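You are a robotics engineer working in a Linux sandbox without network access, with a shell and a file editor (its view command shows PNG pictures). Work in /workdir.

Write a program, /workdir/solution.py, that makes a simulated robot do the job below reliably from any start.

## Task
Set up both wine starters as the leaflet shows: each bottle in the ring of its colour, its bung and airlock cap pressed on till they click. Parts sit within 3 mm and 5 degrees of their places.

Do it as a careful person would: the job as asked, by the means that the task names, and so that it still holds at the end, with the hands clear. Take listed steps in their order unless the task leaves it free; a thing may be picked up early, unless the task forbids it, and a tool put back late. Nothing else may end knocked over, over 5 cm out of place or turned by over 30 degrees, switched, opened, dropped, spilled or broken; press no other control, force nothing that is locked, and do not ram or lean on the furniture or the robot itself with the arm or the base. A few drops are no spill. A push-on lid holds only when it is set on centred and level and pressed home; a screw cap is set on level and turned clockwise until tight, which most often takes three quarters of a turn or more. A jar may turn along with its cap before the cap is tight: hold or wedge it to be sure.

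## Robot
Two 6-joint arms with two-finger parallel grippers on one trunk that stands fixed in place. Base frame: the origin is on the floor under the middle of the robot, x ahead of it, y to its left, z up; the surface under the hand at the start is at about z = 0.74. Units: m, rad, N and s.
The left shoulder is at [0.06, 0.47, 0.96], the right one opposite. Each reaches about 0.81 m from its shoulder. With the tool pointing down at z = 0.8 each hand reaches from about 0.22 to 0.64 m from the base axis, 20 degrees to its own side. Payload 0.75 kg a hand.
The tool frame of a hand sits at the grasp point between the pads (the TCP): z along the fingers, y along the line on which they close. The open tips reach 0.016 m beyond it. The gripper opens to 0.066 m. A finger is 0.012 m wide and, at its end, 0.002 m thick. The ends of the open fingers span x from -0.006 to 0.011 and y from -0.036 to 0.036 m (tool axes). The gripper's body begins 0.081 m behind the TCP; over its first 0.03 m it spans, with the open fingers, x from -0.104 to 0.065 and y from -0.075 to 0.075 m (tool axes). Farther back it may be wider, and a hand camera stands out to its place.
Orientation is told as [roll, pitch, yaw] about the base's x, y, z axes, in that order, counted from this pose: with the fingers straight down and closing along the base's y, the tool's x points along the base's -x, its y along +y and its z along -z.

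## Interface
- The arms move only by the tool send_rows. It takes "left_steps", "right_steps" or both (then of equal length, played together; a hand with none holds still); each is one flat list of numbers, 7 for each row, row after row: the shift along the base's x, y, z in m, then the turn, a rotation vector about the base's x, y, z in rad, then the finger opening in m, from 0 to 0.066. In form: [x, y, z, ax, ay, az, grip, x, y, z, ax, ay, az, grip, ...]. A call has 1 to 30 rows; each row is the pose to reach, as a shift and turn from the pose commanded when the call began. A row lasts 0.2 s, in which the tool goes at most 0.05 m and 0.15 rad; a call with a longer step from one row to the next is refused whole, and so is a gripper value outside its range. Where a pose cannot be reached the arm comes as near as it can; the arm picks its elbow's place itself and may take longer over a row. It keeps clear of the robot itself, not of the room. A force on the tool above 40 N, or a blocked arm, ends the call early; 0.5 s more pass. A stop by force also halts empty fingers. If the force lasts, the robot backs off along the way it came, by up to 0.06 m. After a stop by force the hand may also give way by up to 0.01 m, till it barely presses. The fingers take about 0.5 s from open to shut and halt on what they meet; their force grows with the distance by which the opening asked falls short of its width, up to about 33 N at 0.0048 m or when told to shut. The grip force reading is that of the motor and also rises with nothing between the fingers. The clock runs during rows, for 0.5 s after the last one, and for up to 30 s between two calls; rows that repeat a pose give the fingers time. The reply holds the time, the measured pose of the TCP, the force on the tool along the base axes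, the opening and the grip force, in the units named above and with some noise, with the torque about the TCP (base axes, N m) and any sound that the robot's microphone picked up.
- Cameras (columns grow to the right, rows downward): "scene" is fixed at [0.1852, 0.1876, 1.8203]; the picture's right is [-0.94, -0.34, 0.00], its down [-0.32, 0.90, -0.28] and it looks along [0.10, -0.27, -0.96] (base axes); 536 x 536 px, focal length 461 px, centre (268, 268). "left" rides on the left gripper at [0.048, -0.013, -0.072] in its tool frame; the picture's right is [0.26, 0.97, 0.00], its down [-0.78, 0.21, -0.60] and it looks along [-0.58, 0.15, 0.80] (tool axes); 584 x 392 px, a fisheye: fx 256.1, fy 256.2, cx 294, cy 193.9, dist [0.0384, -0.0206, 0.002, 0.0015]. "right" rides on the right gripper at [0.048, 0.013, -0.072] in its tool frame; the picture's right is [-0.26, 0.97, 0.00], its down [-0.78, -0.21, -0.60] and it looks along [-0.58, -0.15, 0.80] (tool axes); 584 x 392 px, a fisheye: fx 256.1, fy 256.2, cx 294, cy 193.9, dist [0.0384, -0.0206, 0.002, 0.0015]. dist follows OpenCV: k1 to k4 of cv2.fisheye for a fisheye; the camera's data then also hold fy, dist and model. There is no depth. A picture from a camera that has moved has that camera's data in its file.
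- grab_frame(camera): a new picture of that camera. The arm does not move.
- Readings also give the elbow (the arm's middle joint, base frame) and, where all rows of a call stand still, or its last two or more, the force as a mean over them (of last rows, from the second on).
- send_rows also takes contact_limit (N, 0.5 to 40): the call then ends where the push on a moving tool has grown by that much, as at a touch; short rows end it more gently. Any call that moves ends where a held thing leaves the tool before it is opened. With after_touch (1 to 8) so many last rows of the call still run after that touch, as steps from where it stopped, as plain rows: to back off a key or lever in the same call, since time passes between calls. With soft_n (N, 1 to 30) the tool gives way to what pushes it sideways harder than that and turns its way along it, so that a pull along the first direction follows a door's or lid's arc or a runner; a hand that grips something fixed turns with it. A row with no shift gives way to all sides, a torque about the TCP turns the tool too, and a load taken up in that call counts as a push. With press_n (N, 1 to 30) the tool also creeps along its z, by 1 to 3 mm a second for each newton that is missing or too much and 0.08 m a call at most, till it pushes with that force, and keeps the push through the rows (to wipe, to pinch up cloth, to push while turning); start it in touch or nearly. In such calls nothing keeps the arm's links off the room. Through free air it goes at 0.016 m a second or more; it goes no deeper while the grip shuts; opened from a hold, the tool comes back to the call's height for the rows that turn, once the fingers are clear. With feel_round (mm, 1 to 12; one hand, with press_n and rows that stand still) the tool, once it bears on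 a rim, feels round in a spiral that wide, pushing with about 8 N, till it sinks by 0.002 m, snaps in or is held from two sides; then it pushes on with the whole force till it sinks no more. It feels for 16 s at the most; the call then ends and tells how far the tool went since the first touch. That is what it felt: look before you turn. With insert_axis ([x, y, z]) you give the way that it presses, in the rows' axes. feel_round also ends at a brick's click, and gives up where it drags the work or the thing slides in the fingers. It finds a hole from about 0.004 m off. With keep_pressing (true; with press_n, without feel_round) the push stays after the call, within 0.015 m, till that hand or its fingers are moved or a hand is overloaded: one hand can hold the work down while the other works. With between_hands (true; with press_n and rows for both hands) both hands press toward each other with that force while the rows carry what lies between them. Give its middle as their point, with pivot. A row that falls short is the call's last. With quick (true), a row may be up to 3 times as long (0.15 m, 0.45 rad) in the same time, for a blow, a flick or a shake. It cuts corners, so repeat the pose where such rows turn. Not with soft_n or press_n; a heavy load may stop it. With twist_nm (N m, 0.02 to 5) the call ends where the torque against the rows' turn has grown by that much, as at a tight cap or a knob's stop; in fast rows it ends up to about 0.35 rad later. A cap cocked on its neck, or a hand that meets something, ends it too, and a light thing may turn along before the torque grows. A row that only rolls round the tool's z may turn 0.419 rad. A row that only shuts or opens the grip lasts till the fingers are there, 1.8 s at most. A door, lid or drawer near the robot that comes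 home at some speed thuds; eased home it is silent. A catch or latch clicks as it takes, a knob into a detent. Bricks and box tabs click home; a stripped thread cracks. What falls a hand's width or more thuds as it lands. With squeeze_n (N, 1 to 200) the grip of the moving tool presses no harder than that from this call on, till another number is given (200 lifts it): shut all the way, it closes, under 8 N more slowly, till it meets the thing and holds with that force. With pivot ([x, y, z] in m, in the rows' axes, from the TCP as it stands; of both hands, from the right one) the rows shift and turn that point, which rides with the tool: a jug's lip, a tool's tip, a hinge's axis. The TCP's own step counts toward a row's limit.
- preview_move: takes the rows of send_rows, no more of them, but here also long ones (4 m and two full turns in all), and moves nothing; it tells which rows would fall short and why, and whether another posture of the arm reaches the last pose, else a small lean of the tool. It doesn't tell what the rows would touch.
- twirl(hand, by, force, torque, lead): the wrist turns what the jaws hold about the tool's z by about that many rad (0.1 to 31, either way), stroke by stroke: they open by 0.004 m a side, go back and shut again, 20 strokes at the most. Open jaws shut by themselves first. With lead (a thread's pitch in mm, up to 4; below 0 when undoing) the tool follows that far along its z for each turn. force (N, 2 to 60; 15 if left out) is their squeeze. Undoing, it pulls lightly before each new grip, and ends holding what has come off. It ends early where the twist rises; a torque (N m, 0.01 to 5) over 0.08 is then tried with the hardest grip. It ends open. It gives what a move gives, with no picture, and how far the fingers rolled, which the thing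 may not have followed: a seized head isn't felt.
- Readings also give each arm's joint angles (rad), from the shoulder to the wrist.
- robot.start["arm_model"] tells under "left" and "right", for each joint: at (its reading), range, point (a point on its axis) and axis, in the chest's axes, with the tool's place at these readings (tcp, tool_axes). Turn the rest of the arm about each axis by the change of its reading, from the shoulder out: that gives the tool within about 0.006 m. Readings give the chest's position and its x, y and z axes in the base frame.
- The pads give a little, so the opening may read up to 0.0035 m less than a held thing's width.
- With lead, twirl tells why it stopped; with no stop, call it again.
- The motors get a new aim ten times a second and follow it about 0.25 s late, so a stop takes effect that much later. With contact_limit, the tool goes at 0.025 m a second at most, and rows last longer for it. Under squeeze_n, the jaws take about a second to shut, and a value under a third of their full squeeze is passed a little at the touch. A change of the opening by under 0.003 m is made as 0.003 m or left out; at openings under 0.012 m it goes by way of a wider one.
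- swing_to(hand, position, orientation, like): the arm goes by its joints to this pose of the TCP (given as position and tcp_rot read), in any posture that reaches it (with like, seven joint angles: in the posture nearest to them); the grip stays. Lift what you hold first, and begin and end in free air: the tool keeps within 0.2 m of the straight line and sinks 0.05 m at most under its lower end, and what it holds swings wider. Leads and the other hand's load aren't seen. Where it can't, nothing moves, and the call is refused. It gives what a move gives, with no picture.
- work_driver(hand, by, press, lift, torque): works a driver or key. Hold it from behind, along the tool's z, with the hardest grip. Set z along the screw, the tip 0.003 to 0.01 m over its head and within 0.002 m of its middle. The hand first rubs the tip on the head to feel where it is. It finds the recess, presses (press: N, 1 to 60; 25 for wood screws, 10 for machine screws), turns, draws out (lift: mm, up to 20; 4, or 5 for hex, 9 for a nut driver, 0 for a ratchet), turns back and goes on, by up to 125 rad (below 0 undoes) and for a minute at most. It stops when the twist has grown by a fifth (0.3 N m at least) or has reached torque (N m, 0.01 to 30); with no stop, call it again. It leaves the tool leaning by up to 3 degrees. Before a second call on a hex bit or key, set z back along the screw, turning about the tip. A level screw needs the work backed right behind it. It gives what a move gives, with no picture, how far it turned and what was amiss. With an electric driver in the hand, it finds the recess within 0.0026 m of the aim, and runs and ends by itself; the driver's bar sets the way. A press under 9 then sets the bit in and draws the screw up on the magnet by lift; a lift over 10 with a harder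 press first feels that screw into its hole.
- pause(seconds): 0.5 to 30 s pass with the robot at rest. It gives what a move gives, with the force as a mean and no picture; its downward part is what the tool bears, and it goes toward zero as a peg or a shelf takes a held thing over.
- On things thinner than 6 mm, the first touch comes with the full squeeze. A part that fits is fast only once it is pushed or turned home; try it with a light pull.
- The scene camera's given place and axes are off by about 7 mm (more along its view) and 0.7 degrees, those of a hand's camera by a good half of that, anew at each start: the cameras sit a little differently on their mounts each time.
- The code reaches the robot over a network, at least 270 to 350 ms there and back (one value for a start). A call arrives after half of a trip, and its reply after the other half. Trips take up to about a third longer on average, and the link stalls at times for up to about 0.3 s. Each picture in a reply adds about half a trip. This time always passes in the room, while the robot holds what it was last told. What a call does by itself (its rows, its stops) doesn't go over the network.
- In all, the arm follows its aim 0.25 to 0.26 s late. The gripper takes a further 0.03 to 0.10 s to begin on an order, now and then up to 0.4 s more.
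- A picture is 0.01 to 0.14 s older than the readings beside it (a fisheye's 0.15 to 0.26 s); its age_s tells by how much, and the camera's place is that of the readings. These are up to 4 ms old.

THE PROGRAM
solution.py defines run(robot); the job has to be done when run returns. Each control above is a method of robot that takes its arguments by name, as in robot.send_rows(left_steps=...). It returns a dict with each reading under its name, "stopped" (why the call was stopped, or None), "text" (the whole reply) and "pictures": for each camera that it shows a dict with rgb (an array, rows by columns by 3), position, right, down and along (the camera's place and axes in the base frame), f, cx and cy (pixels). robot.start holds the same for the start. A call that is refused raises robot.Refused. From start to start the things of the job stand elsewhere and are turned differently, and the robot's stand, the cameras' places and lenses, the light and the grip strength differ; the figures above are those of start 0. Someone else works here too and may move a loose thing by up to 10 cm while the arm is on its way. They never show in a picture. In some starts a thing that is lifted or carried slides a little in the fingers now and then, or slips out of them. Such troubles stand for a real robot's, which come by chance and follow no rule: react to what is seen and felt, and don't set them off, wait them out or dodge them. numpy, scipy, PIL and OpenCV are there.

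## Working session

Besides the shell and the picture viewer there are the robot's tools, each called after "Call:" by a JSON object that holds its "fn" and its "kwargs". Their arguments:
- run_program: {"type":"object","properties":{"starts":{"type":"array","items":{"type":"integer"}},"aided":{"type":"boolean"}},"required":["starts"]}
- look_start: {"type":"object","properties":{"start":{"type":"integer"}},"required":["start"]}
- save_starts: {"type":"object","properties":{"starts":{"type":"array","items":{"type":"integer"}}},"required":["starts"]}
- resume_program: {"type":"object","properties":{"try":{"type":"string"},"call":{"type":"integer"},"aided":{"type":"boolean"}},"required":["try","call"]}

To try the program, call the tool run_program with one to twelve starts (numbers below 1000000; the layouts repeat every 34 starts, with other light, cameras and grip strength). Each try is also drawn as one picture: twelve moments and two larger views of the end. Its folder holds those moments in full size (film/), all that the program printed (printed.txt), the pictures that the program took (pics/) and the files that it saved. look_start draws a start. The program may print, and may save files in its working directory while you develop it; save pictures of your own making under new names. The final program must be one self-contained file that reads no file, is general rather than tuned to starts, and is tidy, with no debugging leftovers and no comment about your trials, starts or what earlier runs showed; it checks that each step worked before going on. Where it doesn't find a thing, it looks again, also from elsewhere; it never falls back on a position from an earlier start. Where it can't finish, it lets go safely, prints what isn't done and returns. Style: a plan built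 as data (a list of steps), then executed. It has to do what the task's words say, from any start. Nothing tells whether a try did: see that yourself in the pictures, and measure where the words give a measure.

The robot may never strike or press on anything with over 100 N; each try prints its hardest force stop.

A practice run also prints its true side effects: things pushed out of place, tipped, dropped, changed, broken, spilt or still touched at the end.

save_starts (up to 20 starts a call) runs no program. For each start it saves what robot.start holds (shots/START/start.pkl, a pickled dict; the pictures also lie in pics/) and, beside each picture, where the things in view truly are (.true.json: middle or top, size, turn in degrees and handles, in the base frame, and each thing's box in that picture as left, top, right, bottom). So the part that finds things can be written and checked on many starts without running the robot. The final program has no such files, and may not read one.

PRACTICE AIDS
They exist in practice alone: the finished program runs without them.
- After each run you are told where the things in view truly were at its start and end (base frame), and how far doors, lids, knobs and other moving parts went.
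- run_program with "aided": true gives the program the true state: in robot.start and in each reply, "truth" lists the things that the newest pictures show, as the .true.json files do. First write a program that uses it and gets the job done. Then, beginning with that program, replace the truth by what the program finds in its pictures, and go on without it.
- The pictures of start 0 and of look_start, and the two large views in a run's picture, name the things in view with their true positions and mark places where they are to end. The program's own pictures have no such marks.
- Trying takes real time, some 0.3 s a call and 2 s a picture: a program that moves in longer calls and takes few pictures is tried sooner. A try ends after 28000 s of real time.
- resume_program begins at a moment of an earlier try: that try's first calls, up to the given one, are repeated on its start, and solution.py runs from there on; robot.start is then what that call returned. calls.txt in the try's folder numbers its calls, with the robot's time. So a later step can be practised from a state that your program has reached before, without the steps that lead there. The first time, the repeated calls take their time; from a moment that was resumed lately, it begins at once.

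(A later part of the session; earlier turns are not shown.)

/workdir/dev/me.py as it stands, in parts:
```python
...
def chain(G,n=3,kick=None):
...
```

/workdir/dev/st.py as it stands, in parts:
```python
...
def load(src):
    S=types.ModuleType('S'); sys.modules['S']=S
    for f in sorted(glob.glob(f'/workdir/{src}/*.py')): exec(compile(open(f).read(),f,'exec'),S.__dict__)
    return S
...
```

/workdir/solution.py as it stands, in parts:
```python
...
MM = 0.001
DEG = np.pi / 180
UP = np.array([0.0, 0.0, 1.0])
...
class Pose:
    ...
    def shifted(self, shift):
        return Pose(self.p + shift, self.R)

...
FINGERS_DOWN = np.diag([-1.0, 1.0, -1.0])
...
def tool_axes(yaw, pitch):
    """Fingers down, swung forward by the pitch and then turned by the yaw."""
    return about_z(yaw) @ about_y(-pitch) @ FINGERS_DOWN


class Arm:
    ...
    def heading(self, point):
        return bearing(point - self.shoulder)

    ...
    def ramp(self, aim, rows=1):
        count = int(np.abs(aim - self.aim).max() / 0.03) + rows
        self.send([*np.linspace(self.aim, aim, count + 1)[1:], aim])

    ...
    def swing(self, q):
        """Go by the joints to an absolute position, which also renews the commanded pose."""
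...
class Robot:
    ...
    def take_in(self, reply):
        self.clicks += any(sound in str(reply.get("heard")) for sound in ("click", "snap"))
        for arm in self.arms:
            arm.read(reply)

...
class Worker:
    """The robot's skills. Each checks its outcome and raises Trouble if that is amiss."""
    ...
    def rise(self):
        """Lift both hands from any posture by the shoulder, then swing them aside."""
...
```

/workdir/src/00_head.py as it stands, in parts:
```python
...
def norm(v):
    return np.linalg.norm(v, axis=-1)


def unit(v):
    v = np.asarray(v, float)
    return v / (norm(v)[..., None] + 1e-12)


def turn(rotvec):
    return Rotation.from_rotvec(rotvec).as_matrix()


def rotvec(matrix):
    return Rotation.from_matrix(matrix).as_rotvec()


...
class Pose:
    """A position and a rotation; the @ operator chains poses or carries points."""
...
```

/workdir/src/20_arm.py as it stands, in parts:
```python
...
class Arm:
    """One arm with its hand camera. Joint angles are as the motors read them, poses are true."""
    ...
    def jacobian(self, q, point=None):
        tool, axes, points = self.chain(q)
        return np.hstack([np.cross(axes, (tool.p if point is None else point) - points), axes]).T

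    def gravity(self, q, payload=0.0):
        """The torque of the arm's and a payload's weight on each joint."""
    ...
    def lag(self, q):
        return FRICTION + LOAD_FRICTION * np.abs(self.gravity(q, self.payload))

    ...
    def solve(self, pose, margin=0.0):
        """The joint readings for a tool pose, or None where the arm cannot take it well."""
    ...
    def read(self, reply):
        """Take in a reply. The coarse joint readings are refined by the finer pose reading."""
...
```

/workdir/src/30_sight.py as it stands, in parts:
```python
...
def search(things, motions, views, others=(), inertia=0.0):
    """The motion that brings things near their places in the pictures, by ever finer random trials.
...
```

```bash
cd /workdir/dev; cat > j1.py <<'E'
"""joint-level record of each move: aims and readings"""
from st import load
import sys,glob,pickle,re,numpy as np
S=load('src')
class R0:
    def __init__(s,st): s.start=st
def joints(run):
    L=pickle.load(open(f'/workdir/runs/{run}/log.pkl','rb')); R=R0(L[0]['reply']); arms={s:S.Arm(R,s) for s in ('left','right')}; C={}; OUT=[]
    note={}
    for l in open(f'/workdir/runs/{run}/trace.txt'):
        m=re.match(r'\[(\d+) \S+\]\s+(.*)',l)
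        if m: note[int(m.group(1))]=note.get(int(m.group(1)),'')+'|'+m.group(2)
    def ik(a,P,q):
        for _ in range(6):
            t=a.chain(q)[0]; q=q+np.linalg.solve(a.jacobian(q),np.r_[P.p-t.p,S.rotvec(P.R@t.R.T)])
        return q
    part=''
    for i,e in enumerate(L[1:],1):
        m=re.search(r'PICK (\w+)',note.get(i-1,''))
        if m: part=m.group(1)
        if 'reply' not in e or e['name']=='grab_frame': continue
        q0={s:a.q.copy() for s,a in arms.items()}
        for a in arms.values(): a.read(e['reply'])
        kw=e['kw']
        if e['name']=='swing_to': C[kw['hand']]=S.Pose(np.array(kw['position']),S.Rotation.from_euler('xyz',kw['orientation']).as_matrix()@S.FINGERS_DOWN)
        if e['name']=='send_rows':
            s='left' if 'left_steps' in kw else 'right'
            if s not in C: continue
            rows=np.reshape(kw[s+'_steps'],(-1,7)); r=rows[-1]; P=C[s]; C[s]=S.Pose(P.p+r[:3],S.turn(r[3:6])@P.R); a=arms[s]
            OUT.append(dict(i=i,side=s,part=part,note=note.get(i,''),n=len(rows),q0=q0[s],q1=a.q.copy(),a0=ik(a,P,q0[s]),a1=ik(a,C[s],a.q),J=a.jacobian(a.q,a.chain(a.q)[0]@S.PAD),g=a.gravity(a.q),lag=a.lag(a.q)))
    return OUT
if __name__=='__main__':
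    D={}
    for p in sys.argv[1:]:
        for f in sorted(glob.glob(f'/workdir/runs/{p}*/log.pkl')): r=f.split('/')[-2]; D[r]=joints(r)
    pickle.dump(D,open('joints.pkl','wb'))
E
python3 j1.py 035 036 037; cat > j2.py <<'E'
import pickle,sys,numpy as np,re
np.set_printoptions(precision=1,suppress=True,linewidth=220,floatmode='fixed',sign=' ')
D=pickle.load(open('joints.pkl','rb'))
f=lambda v:' '.join('%5.1f'%x for x in v*1e3)
for d in D[sys.argv[1]]:
    if int(sys.argv[2])<=d['i']<=int(sys.argv[3]):
        m=re.search(r'step \[(.*?)\]',d['note'])
        print(d['i'],d['n'],'da',f(d['a1']-d['a0']),'|dq',f(d['q1']-d['q0']),'|a-q',f(d['a1']-d['q1']),'|',m.group(1) if m else '')
print(d['lag']*1e3)
E
python3 j2.py 036_start71 574 589; python3 j2.py 036_start65 606 620;  python3 j2.py 036_start64 537 554
```

```text
576 7 da  -1.7  10.1  80.6  10.3 -86.8  -4.1 |dq  -0.5   6.5  70.7   6.9 -79.3  -3.0 |a-q  -3.8 -11.0   0.4   1.6 -12.5   3.4 | 
580 2 da  -0.6  11.3   2.9  -4.6   1.1  -5.5 |dq  -1.6   9.3   8.9   5.9  -8.1  -6.1 |a-q  -2.7  -9.4  -5.9  -8.8  -3.5   4.0 | -0.3  0.5 82.8
584 7 da   3.4   5.4   5.1   3.1  -6.0  -2.3 |dq  -0.2   5.1   7.3  -1.9  -2.3   0.1 |a-q   1.7 -10.4  -8.1  -3.7  -7.4   2.6 | -0.5 -0.9 75.9
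585 7 da   4.8   5.5   4.1   1.1  -5.9   1.0 |dq   3.3   3.0   3.7  -6.9 -12.0   6.9 |a-q   3.2  -7.9  -7.7   4.3  -1.3  -3.2 | -0.2  0.8 74. 
586 3 da   0.0   0.0   0.0   0.0  -0.0   0.0 |dq   0.4   0.9  -0.3  -0.2   0.2   0.1 |a-q   2.8  -8.8  -7.5   4.5  -1.5  -3.3 | 
587 7 da  -8.1   2.6   6.0  -4.6  -6.6   4.7 |dq  -2.6   0.7   5.7   3.4  -3.7  -3.8 |a-q  -2.6  -6.9  -7.2  -3.5  -4.3   5.1 |  0.  -0.3 71.2
588 7 da   4.0   2.2   3.2   2.4  -4.3  -1.6 |dq   0.1   1.1  -0.6  -5.0  -3.4   6.9 |a-q   1.2  -5.8  -3.4   3.9  -5.3  -3.4 |  0.9 -0.3 71.2
589 7 da   5.4   5.5   7.1  -3.5   3.9   2.0 |dq   0.9   0.6   1.3   1.6  -4.9  -3.2 |a-q   5.7  -0.9   2.3  -1.2   3.5   1.8 |  0.9  0.6 70.9
[ 4.3  5.3  6.3  2.0  1.6  2.0]
606 7 da  -1.2  41.5  64.0  14.8 -71.4 -16.5 |dq   0.1  24.6  49.8  14.0 -69.6  -8.0 |a-q   6.4  -6.2  -1.3  -7.7  -6.3   6.9 | 
610 2 da  -0.0  13.6   7.1   0.4  -7.5  -3.1 |dq   0.1  11.9   7.1  -3.0  -3.0   2.0 |a-q   6.0  -4.5  -3.2  -0.6 -10.3   5.5 | -0.2 -1.2 83.9
611 2 da   1.6   1.4   1.2   0.8  -3.9   1.7 |dq   0.5  -0.1   7.2  -0.1 -10.8   1.7 |a-q   7.1  -3.0  -9.3   0.3  -3.3   5.5 | -0.1 -1.2 82.3
612 2 da   0.8   0.4  -2.9  -1.9  -7.2  -1.0 |dq   4.1   3.0   0.1 -10.9  -5.3   8.4 |a-q   3.8  -5.6 -12.3   9.3  -5.3  -3.9 |  0.2 -0.2 81.2
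616 7 da   2.7   6.2  11.6  -4.4  -8.0   5.6 |dq   0.1   7.0   3.2  10.8  -7.5  -8.3 |a-q   6.3  -6.9  -4.1  -6.0  -4.3  10.0 | -0.1  1.2 77.6
617 7 da  -9.5   3.9   5.5   1.4  -6.2  -5.7 |dq   0.3   7.6   0.6 -11.9  -2.7  12.1 |a-q  -3.5 -10.7   0.8   7.4  -7.7  -7.7 |  1.3  0.4 73.8
618 3 da   0.0  -0.0  -0.0  -0.0   0.0   0.0 |dq   0.1  -0.0   0.6   0.0  -0.3   0.0 |a-q  -3.6 -10.6   0.2   7.3  -7.5  -7.7 | 
619 7 da  10.6   5.6   5.8  -4.7  -5.2   7.3 |dq   1.4   0.4   7.4  -0.2 -10.6   2.8 |a-q   5.6  -5.4  -1.4   2.9  -2.1  -3.3 |  0.8  0.5 71.6
620 7 da   0.7   0.8   6.1  -0.8  -7.8  -1.1 |dq   0.5   0.1   1.6   0.1  -5.2   0.0 |a-q   5.8  -4.8   3.1   2.0  -4.6  -4.4 |  1.   1.  71.5
[ 4.3  5.3  6.3  2.0  1.6  2.0]
537 7 da -10.9  28.0  63.1  -3.9 -76.7   7.5 |dq  -5.4  27.5  49.3   1.9 -72.7   9.9 |a-q  -1.4  -3.1  -4.6  -8.2  -6.3   5.4 | 
541 2 da  -0.8  15.5   6.3   0.6  -8.1  -5.5 |dq  -0.7  13.4   6.8  -8.7  -5.5  -0.1 |a-q  -1.7  -2.2  -4.8   0.9  -9.0   0.9 |  0.4 -0.6 83.5
545 2 da   9.4   2.5   3.2  -1.5  -6.0   5.3 |dq   2.7   2.0   5.4   8.6 -10.7   0.0 |a-q   5.1  -2.6  -7.0  -9.1  -4.5   6.2 | -1.9  0.9 81.4
546 2 da -10.9 -17.6   4.0  -0.4  -6.6  -5.4 |dq  -2.9  -0.4   3.5  -6.7 -10.1  -2.1 |a-q  -3.0 -19.8  -6.5  -2.8  -1.0   2.9 |  0.3  0.8 81.4
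547 2 da   4.7  -2.1   4.3  -0.2  -5.3   4.2 |dq   0.2  -0.1   0.4  -3.9   0.1  -0.0 |a-q   1.6 -21.7  -2.6   1.0  -6.3   7.1 |  0.7  0.5 81.3
548 2 da   0.6  -2.1   2.3   0.8  -0.9   1.6 |dq  -0.2  -1.3   3.4  -1.9   0.2   2.1 |a-q   2.4 -22.5  -3.6   3.7  -7.5   6.5 |  0.5 -0.5 80.5
549 2 da   5.0  -0.8   1.0  -0.4  -2.2   1.9 |dq   1.7  -2.2   3.2   2.1  -5.5   3.2 |a-q   5.7 -21.1  -5.8   1.2  -4.2   5.2 | -0.4  0.  80.8
550 7 da  -9.1  21.3   4.5  -4.2  -6.8  -0.5 |dq  -0.2   5.2   3.9  -0.2  -6.6  -0.1 |a-q  -3.2  -5.0  -5.3  -2.7  -4.3   4.8 | -0.4  0.2 77.8
551 7 da  -1.1   4.8   4.4  -0.3  -6.5   2.3 |dq  -0.2   3.7   3.1  -3.1  -2.4   4.0 |a-q  -4.1  -3.9  -4.0   0.1  -8.5   3.0 | -0.1 -0.4 75.2
552 7 da   4.0   4.8   3.0  -0.1  -5.2   0.6 |dq   0.3   3.8   5.6  -5.8  -6.9   6.9 |a-q  -0.4  -2.9  -6.6   5.8  -6.8  -3.3 |  0.1 -0.8 72.1
553 3 da   0.0   0.0   0.0   0.0   0.0  -0.0 |dq  -0.1   0.2   0.4  -0.1   0.3   0.0 |a-q  -0.3  -3.1  -7.0   5.9  -7.1  -3.3 | 
554 7 da   5.3   4.4   4.3  -3.7  -7.7   4.3 |dq   1.4   2.0   1.4  -2.6  -5.4   5.0 |a-q   3.6  -0.7  -4.2   4.8  -9.4  -4.1 | -0.  -0.3 71. 
[ 4.3  5.2  6.3  2.0  1.6  2.0]
```

```bash
cd /workdir/dev; cat > j3.py <<'E'
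import pickle,sys,numpy as np,re
from st import load
S=load('src')
np.set_printoptions(precision=2,suppress=True,linewidth=220)
D=pickle.load(open('joints.pkl','rb'))
rows=[]
for run,L in D.items():
    if run.startswith('037'): continue
    for p,d in zip(L,L[1:]):
        if 'step' in d['note'] and 'step' in p['note'] and p['side']==d['side'] and d['i']==p['i']+1 and ('miss' in d['note'] or d['part']=='bell') and np.abs(d['a1']-d['a0']).max()<.03:
            rows.append(d|dict(run=run))
print(len(rows))
da=np.array([d['a1']-d['a0'] for d in rows])*1e3; dq=np.array([d['q1']-d['q0'] for d in rows])*1e3
dr=np.array([-S.SOFTNESS*d['g'] for d in rows])*1e3
e0=np.array([d['a0']-d['q0'] for d in rows])*1e3-dr; e1=np.array([d['a1']-d['q1'] for d in rows])*1e3-dr
print('sd e1',e1.std(0),'mean',e1.mean(0)); print('corr e0 e1',[round(np.corrcoef(e0[:,j],e1[:,j])[0,1],2) for j in range(6)])
print(np.corrcoef(e1.T))
J=np.array([d['J'] for d in rows]); T=np.einsum('nij,nj->ni',J,e1); print('task-space sd',T.std(0))
for j in range(6):
    X=np.c_[da,e0,np.ones(len(da))]; w=np.linalg.lstsq(X,dq[:,j],rcond=None)[0]; print(j,w,'res',(dq[:,j]-X@w).std().round(2),'sd',dq[:,j].std().round(2))
# size of orientation change in relation to commanded
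Tq=np.einsum('nij,nj->ni',J,dq); Ta=np.einsum('nij,nj->ni',J,da)
print('dq task sd',Tq.std(0),'da task sd',Ta.std(0))
for n in (2,7): m=np.array([d['n']==n for d in rows]); print(n,m.sum(),e1[m].std(0))
E
python3 j3.py; ls -la dyn*.py; sed -n 1,30p dyn4.py | cut -c1-200
```

```text
691
sd e1 [ 4.23 10.37  6.17  4.27  3.81  3.97] mean [-0.46 -0.4   1.44  0.12 -1.21  0.13]
corr e0 e1 [np.float64(0.5), np.float64(0.51), np.float64(0.48), np.float64(0.33), np.float64(0.3), np.float64(0.46)]
[[ 1.    0.07  0.03 -0.07  0.08  0.16]
 [ 0.07  1.   -0.08  0.02  0.22 -0.01]
 [ 0.03 -0.08  1.   -0.   -0.21 -0.06]
 [-0.07  0.02 -0.    1.    0.08 -0.68]
 [ 0.08  0.22 -0.21  0.08  1.   -0.05]
 [ 0.16 -0.01 -0.06 -0.68 -0.05  1.  ]]
task-space sd [2.32 1.98 6.26 8.77 9.39 4.6 ]
0 [ 0.2  -0.   -0.    0.02 -0.01  0.03  0.19 -0.    0.    0.    0.01 -0.03  0.09] res 1.0 sd 1.44
1 [ 0.    0.11  0.02  0.03 -0.13 -0.01 -0.    0.15 -0.    0.01 -0.01 -0.    0.39] res 1.57 sd 2.31
2 [-0.01  0.08  0.33 -0.01  0.04  0.    0.02  0.02  0.35  0.02  0.1   0.04  0.52] res 2.81 sd 4.11
3 [-0.03 -0.02 -0.01  0.36 -0.    0.1   0.04  0.   -0.01  0.55  0.01  0.03 -0.14] res 3.74 sd 4.43
4 [-0.   -0.08 -0.03 -0.12  0.69  0.06 -0.08 -0.03  0.   -0.02  0.61 -0.02  0.19] res 3.38 sd 4.41
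5 [ 0.09  0.01  0.03  0.25  0.01  0.5  -0.07 -0.01  0.02  0.04  0.    0.42  0.02] res 3.2 sd 3.82
dq task sd [1.08 0.88 1.97 4.27 4.48 2.9 ] da task sd [ 2.88  2.46  7.05  9.86 10.71  4.52]
2 588 [ 4.37 10.2   6.35  4.36  3.76  4.09]
7 103 [3.14 3.21 4.33 3.72 3.85 3.18]
-rw-r--r-- 1 agent agent 1811 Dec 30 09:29 dyn1.py
-rw-r--r-- 1 agent agent 1276 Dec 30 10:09 dyn2.py
-rw-r--r-- 1 agent agent  871 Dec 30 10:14 dyn3.py
-rw-r--r-- 1 agent agent 1096 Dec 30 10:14 dyn4.py
import sys,re; sys.path.insert(0,'/workdir/dev')
from dyn2 import *
np.set_printoptions(precision=2)
L=pickle.load(open('runs/011_start24/log.pkl','rb'))
A=Rz(.82)
for tag in('small','mid','flick','back','all'):
    S=[r for t,r in L if t.startswith(tag)]
    P=np.array([r['right_position'] for r in S])@A; Rv=np.array([Rot.from_matrix(fk('right',fuse('right',r)[0])[1]@rot_of(S[0]['right_tcp_rot']).T).as_rotvec() for r in S])@A
    print(tag,'pos sd (radial,lateral,z)',P.std(0)*1e3,'step',np.diff(P,axis=0).std(0)*1e3,'rot',Rv.std(0)*1e3)
    if tag in('all','back'): print(((P-P.mean(0))*1e3).T); print((Rv-Rv.mean(0)).T*1e3)
for y,p,dy,t in pickle.load(open('runs/010_start24/prev.pkl','rb')):
    m=re.search(r'\(row (\d+): ([^;]*); short by ([\d.]+)',t)
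    if m and 'body' in m[2]:
        x=.40-.01*(int(m[1])-1)+float(m[3]); R=tool(heading('left',[.26,y])+dy,D(p)); q=ik('left',[x,y,.765],R); pp,_,ax,pt=chain('left',q)
        print(y,p,dy,'x %.3f'%x,'yaw %.0f'%np.degrees(heading('left',[.26,y])+dy),'wrist',pt[3].round(3).tolist(),'cam',(pp+R@[.048,-.013,-.072]).round(3).tolist())
```

```bash
cd /workdir; python3 dev/dyn4.py 2>&1 | head -24 | cut -c1-200; python3 - <<'E'
import pickle,numpy as np
np.set_printoptions(precision=1,suppress=True,linewidth=220)
D=pickle.load(open('dev/joints.pkl','rb'))
# wrist noise against the size of the commanded change
R=[]
for run,L in D.items():
    for d in L:
        da=d['a1']-d['a0']; dq=d['q1']-d['q0']; T=d['J']@da
        if np.abs(da).max()<.03 and d['n'] in (2,7,3): R.append((np.linalg.norm(T[:3])*1e3,np.linalg.norm(T[3:])*1e3,d['n'],*(dq[3:]-.6*da[3:])*1e3))
R=np.array(R)
for lo,hi in ((0,.01),(.01,.5),(.5,1),(1,2),(2,3),(3,5),(5,8),(8,20)):
    for n in (2,3,7):
        m=(R[:,0]>=lo)&(R[:,0]<hi)&(R[:,2]==n)
        if m.sum()>2: print(lo,hi,n,m.sum(),R[m,3:].std(0))
E
```

```text
small pos sd (radial,lateral,z) [0.13 0.49 0.18] step [0.11 0.11 0.12] rot [0.33 0.39 1.31]
mid pos sd (radial,lateral,z) [0.38 0.38 0.42] step [0.45 0.48 0.29] rot [2.29 2.84 2.02]
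flick pos sd (radial,lateral,z) [0.5  0.13 0.43] step [0.46 0.13 0.25] rot [0.57 2.37 0.44]
back pos sd (radial,lateral,z) [1.21 0.51 1.58] step [0.95 0.65 2.35] rot [2.18 5.61 1.45]
[[ 1.26 -0.14  1.64  1.16  0.61  0.46  1.11  0.17 -1.65 -1.25 -1.74 -1.65]
 [ 0.42  0.75  1.04 -0.5  -0.06 -0.48  0.14 -0.47  0.02 -0.56 -0.47  0.16]
 [ 2.3  -1.1   0.3  -1.8  -0.5   0.   -0.7   2.    1.3   1.8  -3.2  -0.4 ]]
[[  0.76   2.01   3.82  -1.11   0.9   -3.77   2.54  -1.24   0.28  -3.34  -1.42   0.59]
 [ -5.82   7.91  -1.77   5.2    1.4    1.96   1.16 -10.22  -0.54  -9.04   7.05   2.72]
 [  0.31   2.72   2.5   -0.88  -0.24   0.87  -0.39  -2.22   0.32  -1.11  -1.84  -0.03]]
all pos sd (radial,lateral,z) [0.53 0.73 0.94] step [0.77 1.24 1.05] rot [2.23 3.42 1.39]
[[-0.34  0.16 -0.39  0.37  0.11  0.72 -0.11 -1.07 -0.54  0.98  0.15 -0.04]
 [-0.68  1.42  0.1  -0.43  0.01 -0.65 -0.06  0.69 -0.18 -1.23  1.14 -0.13]
 [-0.53  0.47  0.57  1.37  0.87  0.67 -1.73 -1.73 -0.13  0.77 -0.23 -0.33]]
[[-3.55  2.55  0.14  1.73 -0.9  -0.55 -2.81  4.34 -0.6  -1.6   2.36 -1.11]
 [-2.97 -2.01 -0.36  1.03 -4.69 -1.48  3.28  8.86  0.75  1.21 -0.29 -3.33]
 [-0.15 -2.33 -0.85  0.57 -0.25  2.54  1.12  0.94 -2.51  0.45  1.1  -0.62]]
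0.0 0 0 x 0.244 yaw -67 wrist [0.244, 0.0, 0.965] cam [0.213, 0.039, 0.837]
0.0 0 -0.5 x 0.241 yaw -96 wrist [0.241, 0.0, 0.965] cam [0.233, 0.049, 0.837]
0.0 0 0.5 x 0.237 yaw -38 wrist [0.237, 0.0, 0.965] cam [0.191, 0.02, 0.837]
0.0 20 0 x 0.263 yaw -67 wrist [0.236, 0.063, 0.953] cam [0.224, 0.059, 0.816]
0.0 20 -0.5 x 0.249 yaw -96 wrist [0.256, 0.068, 0.953] cam [0.243, 0.071, 0.816]
0.0 20 0.5 x 0.259 yaw -38 wrist [0.205, 0.042, 0.953] cam [0.196, 0.033, 0.816]
0.0 35 0 x 0.274 yaw -67 wrist [0.229, 0.105, 0.929] cam [0.23, 0.069, 0.796]
0 0.01 3 1058 [3.4 3.1 3.1]
0.01 0.5 2 21 [2.3 3.7 1.8]
0.01 0.5 7 7 [1.7 3.1 2.5]
0.5 1 2 52 [2.  2.6 2.1]
0.5 1 7 25 [3.  2.1 1.6]
1 2 2 99 [2.8 4.  2.4]
1 2 7 71 [3.4 3.7 2.4]
2 3 2 149 [3.9 4.4 3.6]
2 3 7 209 [3.2 3.8 2.5]
3 5 2 453 [4.8 4.1 4.4]
3 5 7 790 [4.  4.7 3.5]
5 8 2 372 [4.6 4.3 4. ]
5 8 7 550 [4.7 4.9 4.3]
8 20 2 573 [4.8 5.4 3.9]
8 20 7 599 [4.9 5.2 4.1]
```

```bash
cd /workdir; cat > dev/exp2.py <<'E'


def run(controls):
    import pickle
    w = Worker(controls); w.rise(); arm = w.arms[1]; robot = w.robot
    p = np.array([0.45, -0.10, 1.02]); P = Pose(p, tool_axes(arm.heading(p) + 0.2, 35 * DEG)); OUT = []
    def rec(tag): t = arm.chain(arm.q)[0]; OUT.append((tag, arm.q.copy(), t.p, t.R))
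    def prepare(tag):
        arm.bias = np.zeros(6)
        arm.swing(arm.solve(P.shifted(0.02 * UP)))
        rows(-0.02, 4); rec(tag)
    def rows(dz, n, **kw):
        steps = [v for k in [*range(1, n + 1), n] for v in (0, 0, dz * k / n, 0, 0, 0, 0.066)]
        robot.take_in(robot.send_rows(right_steps=[float(v) for v in steps], **kw))
    for tag, dz, n, count, kw in (('quarter', .25, 1, 32, {}), ('quarter2', .25, 1, 32, {}), ('one', 1, 1, 12, {}), ('one2', 1, 1, 12, {}), ('oneslow', 1, 10, 12, {}),
                                  ('three', 3, 1, 8, {}), ('three2', 3, 1, 8, {}), ('threeslow', 3, 28, 8, {}), ('limit', 1, 1, 12, dict(contact_limit=40)), ('soft', 1, 1, 12, dict(soft_n=30)),
                                  ('quick', 1, 1, 12, dict(quick=True))):
        prepare(tag)
        for _ in range(count): rows(-dz * MM, n, **kw); rec(tag)
    prepare('swing'); base = arm.chain(arm.aim)[0].shifted(-0.02 * UP)
    for k in range(1, 13):
        try:
            robot.take_in(robot.swing_to(hand='right', position=(base.p - k * MM * UP).tolist(), orientation=Rotation.from_matrix(base.R @ FINGERS_DOWN).as_euler('xyz').tolist())); rec('swing')
        except controls.Refused as e: print(e); break
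    pickle.dump(OUT, open('out.pkl', 'wb'))
E
cat src/*.py dev/exp2.py > solution.py
```

```text
(no output)
```

Call:
{"fn": "run_program", "kwargs": {"starts": [24], "aided": true}}

```text
start 24: the program ran to its end; ended at 337 s after 200 calls; force stops 0; side effects: none; picture: runs/038_start24/film.png
truly, at the start (base frame, m): bottle board middle [0.444, 0.017, 0.756], turned -92.0 degrees; plum starter bottle middle [0.411, 0.42, 0.819], turned -127.0 degrees; airlock middle [0.565, -0.121, 0.779], turned 96.0 degrees; airlock bell middle [0.378, -0.392, 0.755], turned -121.0 degrees; apple starter bottle middle [0.487, 0.215, 0.819], turned -155.0 degrees; airlock middle [0.395, -0.191, 0.779], turned 112.0 degrees; airlock bell middle [0.313, -0.063, 0.755], turned 135.0 degrees; bored bung middle [0.348, 0.258, 0.754], turned 0.0 degrees; airlock cap middle [0.272, -0.142, 0.746], turned -175.0 degrees; bored bung middle [0.311, 0.068, 0.754], turned 100.0 degrees; airlock cap middle [0.318, -0.295, 0.746], turned -114.0 degrees; drilled block middle [0.485, -0.275, 0.754], turned -90.0 degrees; starters leaflet middle [0.738, -0.081, 0.873], turned -99.0 degrees
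truly, at the end (base frame, m): bottle board middle [0.444, 0.017, 0.756], turned -92.0 degrees; plum starter bottle middle [0.411, 0.42, 0.819], turned -127.0 degrees; airlock middle [0.565, -0.121, 0.779], turned 96.0 degrees; airlock bell middle [0.378, -0.392, 0.755], turned -121.0 degrees; apple starter bottle middle [0.487, 0.215, 0.819], turned -155.0 degrees; airlock middle [0.395, -0.191, 0.779], turned 112.0 degrees; airlock bell middle [0.313, -0.063, 0.755], turned 135.0 degrees; bored bung middle [0.348, 0.258, 0.754], turned 0.0 degrees; airlock cap middle [0.272, -0.142, 0.746], turned -175.0 degrees; bored bung middle [0.311, 0.068, 0.754], turned 100.0 degrees; airlock cap middle [0.318, -0.295, 0.746], turned -114.0 degrees; drilled block middle [0.485, -0.275, 0.754], turned -90.0 degrees; starters leaflet middle [0.738, -0.081, 0.873], turned -99.0 degrees
```

```bash
cd /workdir; cat > dev/j4.py <<'E'
import pickle,glob,sys,numpy as np,cv2
from scipy.spatial.transform import Rotation as Ro
np.set_printoptions(precision=1,suppress=True,linewidth=240)
O=pickle.load(open(sorted(glob.glob('/workdir/runs/*/out.pkl'))[-1],'rb'))
for tag in dict.fromkeys(o[0] for o in O):
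    q=np.array([o[1] for o in O if o[0]==tag]); p=np.array([o[2] for o in O if o[0]==tag]); R=[o[3] for o in O if o[0]==tag]
    h=q[0,0]; A=np.array([[np.cos(h),np.sin(h),0],[-np.sin(h),np.cos(h),0],[0,0,1]])
    r=np.array([Ro.from_matrix(x@R[0].T).as_rotvec() for x in R])@A.T*1e3; d=(p-p[0])@A.T*1e3
    print(tag,'step sd pos',np.diff(d,axis=0).std(0).round(2),'rot',np.diff(r,axis=0).std(0).round(2),'| sd pos',d[:,:2].std(0).round(2),'rot',r.std(0).round(2))
    if tag in sys.argv[1:]: print(' rad',d[:,0]); print(' tan',d[:,1]); print(' z  ',d[:,2]); print(' q3 ',(q[:,3]-q[0,3])*1e3); print(' q4 ',(q[:,4]-q[0,4])*1e3)
E
python3 dev/j4.py quarter quarter2 one one2 swing
```

```text
quarter step sd pos [0.2 0.1 0.2] rot [0.5 0.9 1. ] | sd pos [0.2 0.5] rot [0.7 1.7 2.2]
 rad [ 0.  -0.1 -0.2  0.1 -0.  -0.2 -0.4 -0.4 -0.5 -0.4 -0.3 -0.4 -0.1 -0.4 -0.5 -0.2 -0.3 -0.  -0.3 -0.5 -0.5 -0.5 -0.6 -0.3 -0.3 -0.4 -0.3 -0.4 -0.4 -0.4 -0.  -0.  -0. ]
 tan [0.  0.2 0.1 0.6 0.7 0.8 0.8 0.7 0.8 0.9 1.1 1.1 1.2 1.1 1.1 1.2 1.2 1.2 1.3 1.4 1.4 1.3 1.4 1.3 1.4 1.8 1.8 1.7 1.7 1.7 1.6 1.6 1.7]
 z   [ 0.  -0.4 -0.9 -1.5 -1.9 -2.3 -2.6 -3.  -3.3 -3.5 -4.  -4.2 -4.2 -5.2 -5.5 -5.5 -5.9 -6.  -6.4 -6.7 -6.9 -7.  -7.2 -7.2 -7.3 -7.4 -7.6 -7.7 -8.2 -8.3 -8.3 -8.5 -8.7]
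 q3  [0.  1.8 1.6 4.9 4.8 4.9 4.9 4.8 4.9 4.5 4.6 4.6 4.7 4.8 4.8 4.8 4.9 5.  5.  5.  5.  4.9 5.  4.9 6.6 8.6 8.6 8.5 8.9 8.9 8.8 8.7 8.8]
 q4  [  0.   -0.2  -0.   -3.2  -3.   -3.5  -3.2  -3.1  -5.1  -5.4  -5.3  -5.4  -7.2  -9.2  -9.   -9.6  -9.9 -12.4 -12.  -12.5 -12.5 -12.4 -12.3 -14.1 -14.2 -14.2 -14.1 -14.  -14.1 -14.1 -16.9 -16.8 -16.5]
quarter2 step sd pos [0.1 0.1 0.2] rot [0.2 0.7 0.7] | sd pos [0.2 0.1] rot [0.4 0.8 1.4]
 rad [ 0.  -0.1 -0.1 -0.4 -0.5 -0.5 -0.2 -0.3 -0.3 -0.5 -0.5 -0.6 -0.7 -0.2 -0.1 -0.5 -0.5 -0.4 -0.3 -0.4 -0.4 -0.3 -0.4 -0.4 -0.4 -0.3 -0.3 -0.3 -0.6 -0.6 -0.7 -0.8 -0.7]
 tan [0.  0.2 0.2 0.2 0.3 0.4 0.5 0.6 0.6 0.4 0.4 0.4 0.4 0.4 0.4 0.6 0.5 0.4 0.3 0.3 0.3 0.5 0.6 0.6 0.6 0.5 0.5 0.3 0.2 0.6 0.5 0.6 0.5]
 z   [ 0.  -0.2 -0.4 -0.7 -0.8 -1.  -1.4 -1.6 -1.9 -2.1 -2.2 -2.4 -2.5 -2.4 -2.6 -2.7 -3.1 -3.3 -3.4 -3.7 -3.8 -4.  -4.2 -4.4 -4.5 -4.6 -4.8 -5.7 -6.  -6.4 -6.6 -6.8 -7. ]
 q3  [0.  0.2 0.2 1.1 1.3 1.2 1.3 3.2 3.2 3.1 3.1 3.2 3.1 3.  3.  5.  5.  5.1 5.1 5.1 5.  5.2 5.2 5.1 5.1 5.1 5.1 5.1 5.1 5.2 5.1 5.2 5.2]
 q4  [  0.    0.1   0.2   0.7   0.1   0.2  -2.3  -2.1  -2.1  -1.8  -1.8  -3.1  -2.9  -5.1  -6.6  -6.8  -6.6  -6.7  -9.1  -9.   -9.   -9.9 -10.1 -10.1 -10.1 -10.3 -11.8 -15.9 -16.3 -16.9 -16.8 -17.  -17.1]
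one step sd pos [0.4 0.1 0.8] rot [0.7 1.6 1. ] | sd pos [0.4 0.1] rot [0.5 1.6 0.9]
 rad [ 0.  -0.5  0.3  0.1 -0.6 -0.7 -0.2 -0.6 -0.4 -0.6 -0.8 -1.  -0.8]
 tan [0.  0.2 0.2 0.2 0.2 0.2 0.2 0.1 0.3 0.4 0.4 0.4 0.4]
 z   [ 0.  -2.  -1.8 -2.2 -4.3 -4.5 -4.4 -5.4 -6.  -7.8 -9.1 -9.4 -9.4]
 q3  [0.  2.8 2.8 2.9 4.8 4.9 5.  5.1 6.8 8.2 9.9 9.9 9.9]
 q4  [  0.   -5.5 -10.3 -10.8 -15.7 -15.6 -19.1 -20.9 -23.8 -29.5 -34.6 -34.3 -36.8]
one2 step sd pos [0.4 0.1 0.9] rot [0.6 1.6 0.6] | sd pos [0.3 0.1] rot [0.5 2.4 0.5]
 rad [ 0.  -1.  -0.8 -0.9 -0.9 -0.8 -1.1 -1.1 -1.1 -0.7 -1.  -0.8 -1.2]
 tan [ 0.  -0.1 -0.2  0.   0.1  0.  -0.1  0.1  0.1  0.1  0.3  0.2  0.1]
 z   [  0.   -3.4  -3.8  -4.2  -4.6  -5.5  -6.3  -7.7  -7.9  -7.9  -9.3  -9.4 -11.2]
 q3  [0.  0.9 1.1 1.2 3.  3.  3.2 4.8 4.7 4.9 6.7 6.8 7.7]
 q4  [  0.   -6.8 -12.2 -12.1 -14.3 -19.  -22.2 -26.3 -26.2 -31.3 -36.2 -38.  -42.9]
oneslow step sd pos [0.4 0.1 0.7] rot [0.8 2.  0.9] | sd pos [0.3 0.1] rot [0.5 2.1 0.8]
three step sd pos [0.5 0.2 0.9] rot [0.5 2.3 1.3] | sd pos [0.5 0.1] rot [0.6 4.2 0.7]
three2 step sd pos [0.4 0.3 0.7] rot [0.8 1.7 1.2] | sd pos [0.3 0.2] rot [0.7 4.5 0.9]
threeslow step sd pos [0.5 0.2 0.8] rot [0.9 2.6 1.6] | sd pos [0.6 0.2] rot [0.8 4.5 1.6]
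limit step sd pos [0.3 0.1 0.6] rot [0.2 1.4 1. ] | sd pos [0.3 0.1] rot [0.2 3.  0.9]
soft step sd pos [0.2 0.1 0.5] rot [0.3 0.9 0.7] | sd pos [0.1 0.2] rot [0.5 3.5 0.8]
quick step sd pos [0.3 0.2 0.8] rot [0.6 1.6 0.9] | sd pos [0.3 0.2] rot [0.5 1.8 1.6]
swing step sd pos [0.4 0.1 0.9] rot [0.6 1.7 0.6] | sd pos [0.3 0.1] rot [0.4 2.2 0.5]
 rad [ 0.  -0.4 -0.7 -0.8 -0.6 -0.8 -0.2 -1.1 -0.9 -0.5 -1.3 -1.  -0.6]
 tan [ 0.  -0.1 -0.2 -0.2 -0.1 -0.3 -0.3 -0.1 -0.1 -0.2 -0.2 -0.1 -0.2]
 z   [ 0.  -1.9 -3.1 -3.3 -4.2 -4.8 -4.6 -6.8 -6.8 -6.7 -8.7 -8.6 -8.6]
 q3  [0.  0.  0.3 0.3 2.2 2.1 2.3 4.  4.2 4.2 6.  5.9 6. ]
 q4  [  0.   -6.8 -10.3 -10.  -15.3 -17.2 -20.8 -24.2 -25.9 -28.  -32.9 -34.8 -37.6]
```

```bash
cd /workdir; cat > dev/exp3.py <<'E'


def run(controls):
    import pickle
    w = Worker(controls); w.rise(); arm = w.arms[1]; robot = w.robot
    p = np.array([0.45, -0.10, 1.02]); P = Pose(p, tool_axes(arm.heading(p) + 0.2, 35 * DEG)); OUT = []
    def rec(tag): OUT.append((tag, arm.q.copy(), arm.aim.copy()))
    def prepare(tag):
        arm.bias = np.zeros(6); arm.swing(arm.solve(P)); rec(tag)
    E = np.eye(6) * 1e-3
    for tag, seq in (('q5', [E[5] * 1.5] * 24), ('q4', [E[4] * 1.5] * 24), ('q3', [E[3] * 1.5] * 24), ('q0', [E[0] * 1.5] * 20),
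                     ('q0flip', [E[0] * 4, *[E[0] * -8, E[0] * 8] * 5]), ('q1flip', [E[1] * 5, *[E[1] * -10, E[1] * 10] * 5]),
                     ('q2flip', [E[2] * 5, *[E[2] * -10, E[2] * 10] * 5]), ('q3flip', [E[3] * 2, *[E[3] * -4, E[3] * 4] * 5]), ('q4big', [E[4] * -6] * 12)):
        prepare(tag)
        for d in seq: arm.ramp(arm.aim + d); rec(tag)
    pickle.dump(OUT, open('out.pkl', 'wb'))
E
cat src/*.py dev/exp3.py > solution.py
```

```text
(no output)
```

Call:
{"fn": "run_program", "kwargs": {"starts": [24], "aided": true}}

```text
start 24: the program ran to its end; ended at 215 s after 161 calls; force stops 0; side effects: none; picture: runs/039_start24/film.png
truly, at the start (base frame, m): bottle board middle [0.444, 0.017, 0.756], turned -92.0 degrees; plum starter bottle middle [0.411, 0.42, 0.819], turned -127.0 degrees; airlock middle [0.565, -0.121, 0.779], turned 96.0 degrees; airlock bell middle [0.378, -0.392, 0.755], turned -121.0 degrees; apple starter bottle middle [0.487, 0.215, 0.819], turned -155.0 degrees; airlock middle [0.395, -0.191, 0.779], turned 112.0 degrees; airlock bell middle [0.313, -0.063, 0.755], turned 135.0 degrees; bored bung middle [0.348, 0.258, 0.754], turned 0.0 degrees; airlock cap middle [0.272, -0.142, 0.746], turned -175.0 degrees; bored bung middle [0.311, 0.068, 0.754], turned 100.0 degrees; airlock cap middle [0.318, -0.295, 0.746], turned -114.0 degrees; drilled block middle [0.485, -0.275, 0.754], turned -90.0 degrees; starters leaflet middle [0.738, -0.081, 0.873], turned -99.0 degrees
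truly, at the end (base frame, m): bottle board middle [0.444, 0.017, 0.756], turned -92.0 degrees; plum starter bottle middle [0.411, 0.42, 0.819], turned -127.0 degrees; airlock middle [0.565, -0.121, 0.779], turned 96.0 degrees; airlock bell middle [0.378, -0.392, 0.755], turned -121.0 degrees; apple starter bottle middle [0.487, 0.215, 0.819], turned -155.0 degrees; airlock middle [0.395, -0.191, 0.779], turned 112.0 degrees; airlock bell middle [0.313, -0.063, 0.755], turned 135.0 degrees; bored bung middle [0.348, 0.258, 0.754], turned 0.0 degrees; airlock cap middle [0.272, -0.142, 0.746], turned -175.0 degrees; bored bung middle [0.311, 0.068, 0.754], turned 100.0 degrees; airlock cap middle [0.318, -0.295, 0.746], turned -114.0 degrees; drilled block middle [0.485, -0.275, 0.754], turned -90.0 degrees; starters leaflet middle [0.738, -0.081, 0.873], turned -99.0 degrees
```

```bash
cd /workdir; cat > dev/j5.py <<'E'
import pickle,glob,sys,numpy as np
np.set_printoptions(precision=0,suppress=True,linewidth=240)
O=pickle.load(open(sorted(glob.glob('/workdir/runs/*/out.pkl'))[-1],'rb'))
for tag in dict.fromkeys(o[0] for o in O):
    q=np.array([o[1] for o in O if o[0]==tag]); d=(q-q[0])*1e3
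    print(tag,q[0].round(2) if 0 else '')
    for j in range(6):
        if np.abs(d[:,j]).max()>1.2: print('  ',j,' '.join('%.0f'%v for v in d[:,j]))
print(list(q[0].round(3)))
E
python3 dev/j5.py
```

```text
q5 
   0 0 0 0 0 0 0 0 0 0 0 0 1 1 1 1 1 0 1 1 1 1 1 2 2 2
   1 0 2 3 3 3 3 3 3 3 4 4 4 4 4 4 4 5 5 5 5 6 6 6 6 6
   2 0 -4 -4 -5 -5 -6 -6 -6 -7 -7 -8 -8 -8 -8 -8 -8 -8 -9 -8 -8 -9 -9 -9 -9 -9
   3 0 2 2 2 2 2 2 2 2 -7 -7 -7 -7 5 5 5 -0 -2 -2 -2 -2 -2 2 3 3
   4 0 -1 -2 -2 -4 -3 -3 -4 -3 -4 -4 -4 -4 -4 -4 -4 -4 -4 -5 -5 -5 -5 -5 -5 -5
   5 0 -0 -0 -0 -0 -0 -0 -0 -0 13 13 13 13 11 11 11 18 18 20 20 20 21 27 27 27
q4 
   1 0 -0 0 1 1 0 0 1 1 1 2 1 1 2 2 2 2 2 2 3 3 3 3 3 4
   2 0 1 0 -0 -0 -0 -0 -1 -2 -1 -1 -0 -1 -1 -2 -2 -2 -2 -2 -4 -4 -4 -4 -4 -5
   3 0 2 4 -3 -3 -0 -0 0 -0 2 2 -1 -1 -1 -1 -1 -1 -1 2 2 4 4 -3 -3 -3
   4 0 -2 -2 3 3 12 12 12 12 8 8 21 21 22 22 22 22 22 29 30 30 30 35 36 35
   5 0 -0 -3 -3 -3 -3 -3 -3 -3 -3 -3 -3 -3 -3 -3 -2 -2 -2 -2 -2 -2 -3 -3 -3 -2
q3 
   0 0 1 1 1 1 1 1 1 1 1 1 1 1 1 1 1 1 1 1 1 1 1 1 1 1
   1 0 0 0 0 0 0 0 1 1 1 1 1 2 2 2 2 2 2 2 2 3 3 3 3 4
   2 0 0 0 1 1 0 0 -0 -1 -1 -2 -2 -3 -3 -3 -3 -3 -3 -3 -2 -2 -2 -3 -3 -4
   3 0 -2 -2 -2 12 12 13 12 12 12 12 19 19 19 19 19 29 29 29 28 29 29 32 32 40
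   4 0 -7 -7 -7 -5 -5 -1 -1 -1 -1 -1 -5 -5 -5 -5 -5 -5 -5 -5 -6 -6 -6 3 2 1
   5 0 0 2 2 -2 -2 -2 -2 -2 -2 -2 -2 -2 -2 -2 -2 -2 -2 -2 -2 -2 -2 -2 -2 -4
q0 
   0 0 -0 0 0 1 1 2 5 8 9 9 10 12 15 15 18 20 22 23 23 24
   2 0 0 0 0 2 2 3 3 3 3 4 3 4 5 5 6 6 6 6 6 6
   3 0 -7 -9 -10 -11 -11 -11 -11 -12 -4 -4 -4 -5 -7 -7 -7 -9 -11 -2 -2 -2
   4 0 -0 -0 0 -0 -0 2 2 2 0 0 0 0 0 0 -0 -0 0 -1 -1 -1
   5 0 -0 4 4 4 6 6 6 7 2 2 2 2 4 4 4 6 9 4 4 4
q0flip 
   0 0 -0 -3 -3 -2 -3 -3 -3 -3 -3 -2 -2
   2 0 0 -1 -1 -0 -0 -0 -2 -2 -2 -2 -2
   3 0 -2 -2 -2 1 -0 -4 -2 -4 -0 -7 -4
   4 0 4 5 5 -3 -0 2 4 4 6 7 7
   5 0 5 0 5 -2 0 4 7 5 4 4 5
q1flip 
   3 0 3 -2 -7 -4 -2 -6 -4 -2 -0 3 3
   4 0 -5 -1 -8 -3 -3 0 0 -1 -1 -3 -5
   5 0 -4 -6 3 5 3 3 1 1 -2 -6 -7
q2flip 
   2 0 3 4 4 4 8 5 5 4 4 4 4
   3 0 0 -12 -12 -7 -7 -7 -7 -7 -7 -7 -7
   4 0 -2 -3 -4 -5 -10 -4 -2 -3 -1 -7 -9
   5 0 -2 10 10 8 8 8 8 8 8 8 8
q3flip 
   3 0 0 0 -2 -2 -2 -2 -2 -2 -2 -2 -2
   4 0 2 2 2 2 2 2 4 4 2 2 3
q4big 
   2 0 0 -0 -0 -1 -1 -2 -2 -2 -1 -2 -2 -1
   3 0 2 4 4 2 2 4 4 -0 2 2 4 5
   4 0 -7 -14 -10 -23 -25 -25 -39 -48 -54 -54 -62 -70
   5 0 -0 -1 -1 -1 -1 -1 -3 -0 -0 -1 -1 -3
[np.float64(0.707), np.float64(0.239), np.float64(1.499), np.float64(0.197), np.float64(0.809), np.float64(-0.346)]
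```

```bash
cd /workdir/dev; cat > j6.py <<'E'
import pickle,sys,numpy as np,re
from st import load
S=load('src'); Ro=S.Rotation
np.set_printoptions(precision=2,suppress=True,linewidth=220)
D=pickle.load(open('joints.pkl','rb'))
class R0: start=pickle.load(open('/workdir/runs/036_start64/log.pkl','rb'))[0]['reply']
arms={s:S.Arm(R0,s) for s in ('left','right')}
rows=[d for run,L in D.items() if not run.startswith('037') for d in L if 'step' in d['note'] and ('miss' in d['note'] or d['part']=='bell')]
Rs=np.array([arms[d['side']].chain(d['a1'])[0].R for d in rows]); Ji=np.array([np.linalg.inv(arms[d['side']].jacobian(d['a1'])) for d in rows])
e=np.array([d['a1']-d['q1']+S.SOFTNESS*d['g'] for d in rows]); e-=e.mean(0)
print(len(rows))
pickle.dump((Rs,Ji,e),open('quant.pkl','wb'))
F=S.FINGERS_DOWN; res=[]
def test(name,Rq):
    w=Ro.from_matrix(Rq@Rs.transpose(0,2,1)).as_rotvec(); dq=np.einsum('nij,nj->ni',Ji[:,:,3:],w)
    res.append((np.mean([np.corrcoef(-dq[:,j],e[:,j])[0,1] for j in (3,4,5)]),name,dq[:,3:].std()*1e3))
for u in (.001,.002,.004,.005,.01,.02,np.pi/180,np.pi/360,np.pi/256,np.pi/128,1/128,1/256,1/64):
    rd=lambda x:np.round(x/u)*u
    for fn,B in (('F',F),('I',np.eye(3)),('X',np.diag([1.,-1,-1]))):
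        r=Ro.from_matrix(Rs@B)
        for seq in ('xyz','zyx','zxy','yxz','xzy','yzx','zyz'): test(f'{fn} euler {seq} {u:.4f}',Ro.from_euler(seq,rd(r.as_euler(seq))).as_matrix()@B)
        test(f'{fn} rotvec {u:.4f}',Ro.from_rotvec(rd(r.as_rotvec())).as_matrix()@B)
        test(f'{fn} quat {u:.4f}',Ro.from_quat(rd(r.as_quat())).as_matrix()@B)
    M=rd(Rs); U,_,V=np.linalg.svd(M); test(f'matrix {u:.4f}',U@V)
    for a,b in ((2,1),(2,0),(1,2),(0,2),(0,1),(1,0)):
        p=S.unit(M[:,:,a]); q=S.unit(M[:,:,b]-(M[:,:,b]*p).sum(1)[:,None]*p); X=np.zeros_like(M); X[:,:,a]=p; X[:,:,b]=q; c=3-a-b; X[:,:,c]=np.cross(X[:,:,(c+1)%3],X[:,:,(c+2)%3]); test(f'axes {a}{b} {u:.4f}',X)
for r in sorted(res,reverse=True)[:8]: print('%.2f %s %.1f'%r)
E
python3 j6.py 2>&1 | tail -9
```

```text
1057
0.10 F euler xzy 0.0050 2.7
0.08 axes 20 0.0039 2.0
0.08 I euler xzy 0.0050 2.8
0.07 X euler zyx 0.0010 0.5
0.07 axes 21 0.0039 2.1
0.07 F euler zyx 0.0010 0.5
0.07 F quat 0.0050 5.2
0.07 X quat 0.0050 5.2
```

```bash
cd /workdir/dev; cat > j7.py <<'E'
import pickle,sys,glob,numpy as np,re
from st import load
S=load('src'); Ro=S.Rotation
np.set_printoptions(precision=2,suppress=True,linewidth=220)
O=pickle.load(open('/workdir/runs/039_start24/out.pkl','rb'))
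class R0: start=pickle.load(open('/workdir/runs/035_start58/log.pkl','rb'))[0]['reply']
arm=S.Arm(R0,'right'); tags=np.array([o[0] for o in O]); Q=np.array([o[1] for o in O]); A=np.array([o[2] for o in O])
Rs=np.array([arm.chain(a)[0].R for a in A]); Ji=np.array([np.linalg.inv(arm.jacobian(a)) for a in A]); F=S.FINGERS_DOWN; res=[]
same=tags[1:]==tags[:-1]
e=(Q-A)[:,3:]; de=np.diff(e,axis=0)[same]
def test(name,Rq):
    w=Ro.from_matrix(Rq@Rs.transpose(0,2,1)).as_rotvec(); dq=np.einsum('nij,nj->ni',Ji[:,:,3:],w)[:,3:]; d=np.diff(dq,axis=0)[same]
    res.append((np.corrcoef(d.ravel(),de.ravel())[0,1],name,d.std()*1e3))
R0_=Rs[0]
for u in (.002,.004,.005,.008,.01,.02,np.pi/180,np.pi/360,np.pi/256,np.pi/128,np.pi/512,1/128,1/256,1/64,1/127,2/255,1/255):
  for fl in (np.round,np.floor,np.trunc):
    rd=lambda x:fl(x/u)*u; u_=f'{u:.4f} {fl.__name__}'
    for fn,B in (('F',F),('I',np.eye(3)),('X',np.diag([1.,-1,-1]))):
        r=Ro.from_matrix(Rs@B)
        for seq in ('xyz','zyx','zxy','yxz','xzy','yzx','zyz'): test(f'{fn} euler {seq} {u_}',Ro.from_euler(seq,rd(r.as_euler(seq))).as_matrix()@B)
        test(f'{fn} rotvec {u_}',Ro.from_rotvec(rd(r.as_rotvec())).as_matrix()@B)
        test(f'{fn} quat {u_}',Ro.from_quat(rd(r.as_quat())).as_matrix()@B)
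    M=rd(Rs); U,_,V=np.linalg.svd(M); test(f'matrix {u_}',U@V)
    for a,b in ((2,1),(2,0),(1,2),(0,2),(0,1),(1,0)):
        p=S.unit(M[:,:,a]); q=S.unit(M[:,:,b]-(M[:,:,b]*p).sum(1)[:,None]*p); X=np.zeros_like(M); X[:,:,a]=p; X[:,:,b]=q; c=3-a-b; X[:,:,c]=np.cross(X[:,:,(c+1)%3],X[:,:,(c+2)%3]); test(f'axes {a}{b} {u_}',X)
print(de.std()*1e3)
for r in sorted(res,reverse=True)[:8]: print('%.2f %s %.1f'%r)
E
python3 j7.py 2>&1 | tail -9
```

```text
2.860905636105972
0.26 F euler yxz 0.0080 round 3.7
0.20 axes 20 0.0080 floor 5.8
0.20 axes 20 0.0080 trunc 5.9
0.19 X quat 0.0123 floor 8.9
0.19 I quat 0.0123 floor 9.0
0.19 F quat 0.0123 trunc 9.0
0.19 I quat 0.0123 trunc 9.0
0.19 X quat 0.0123 trunc 9.0
```

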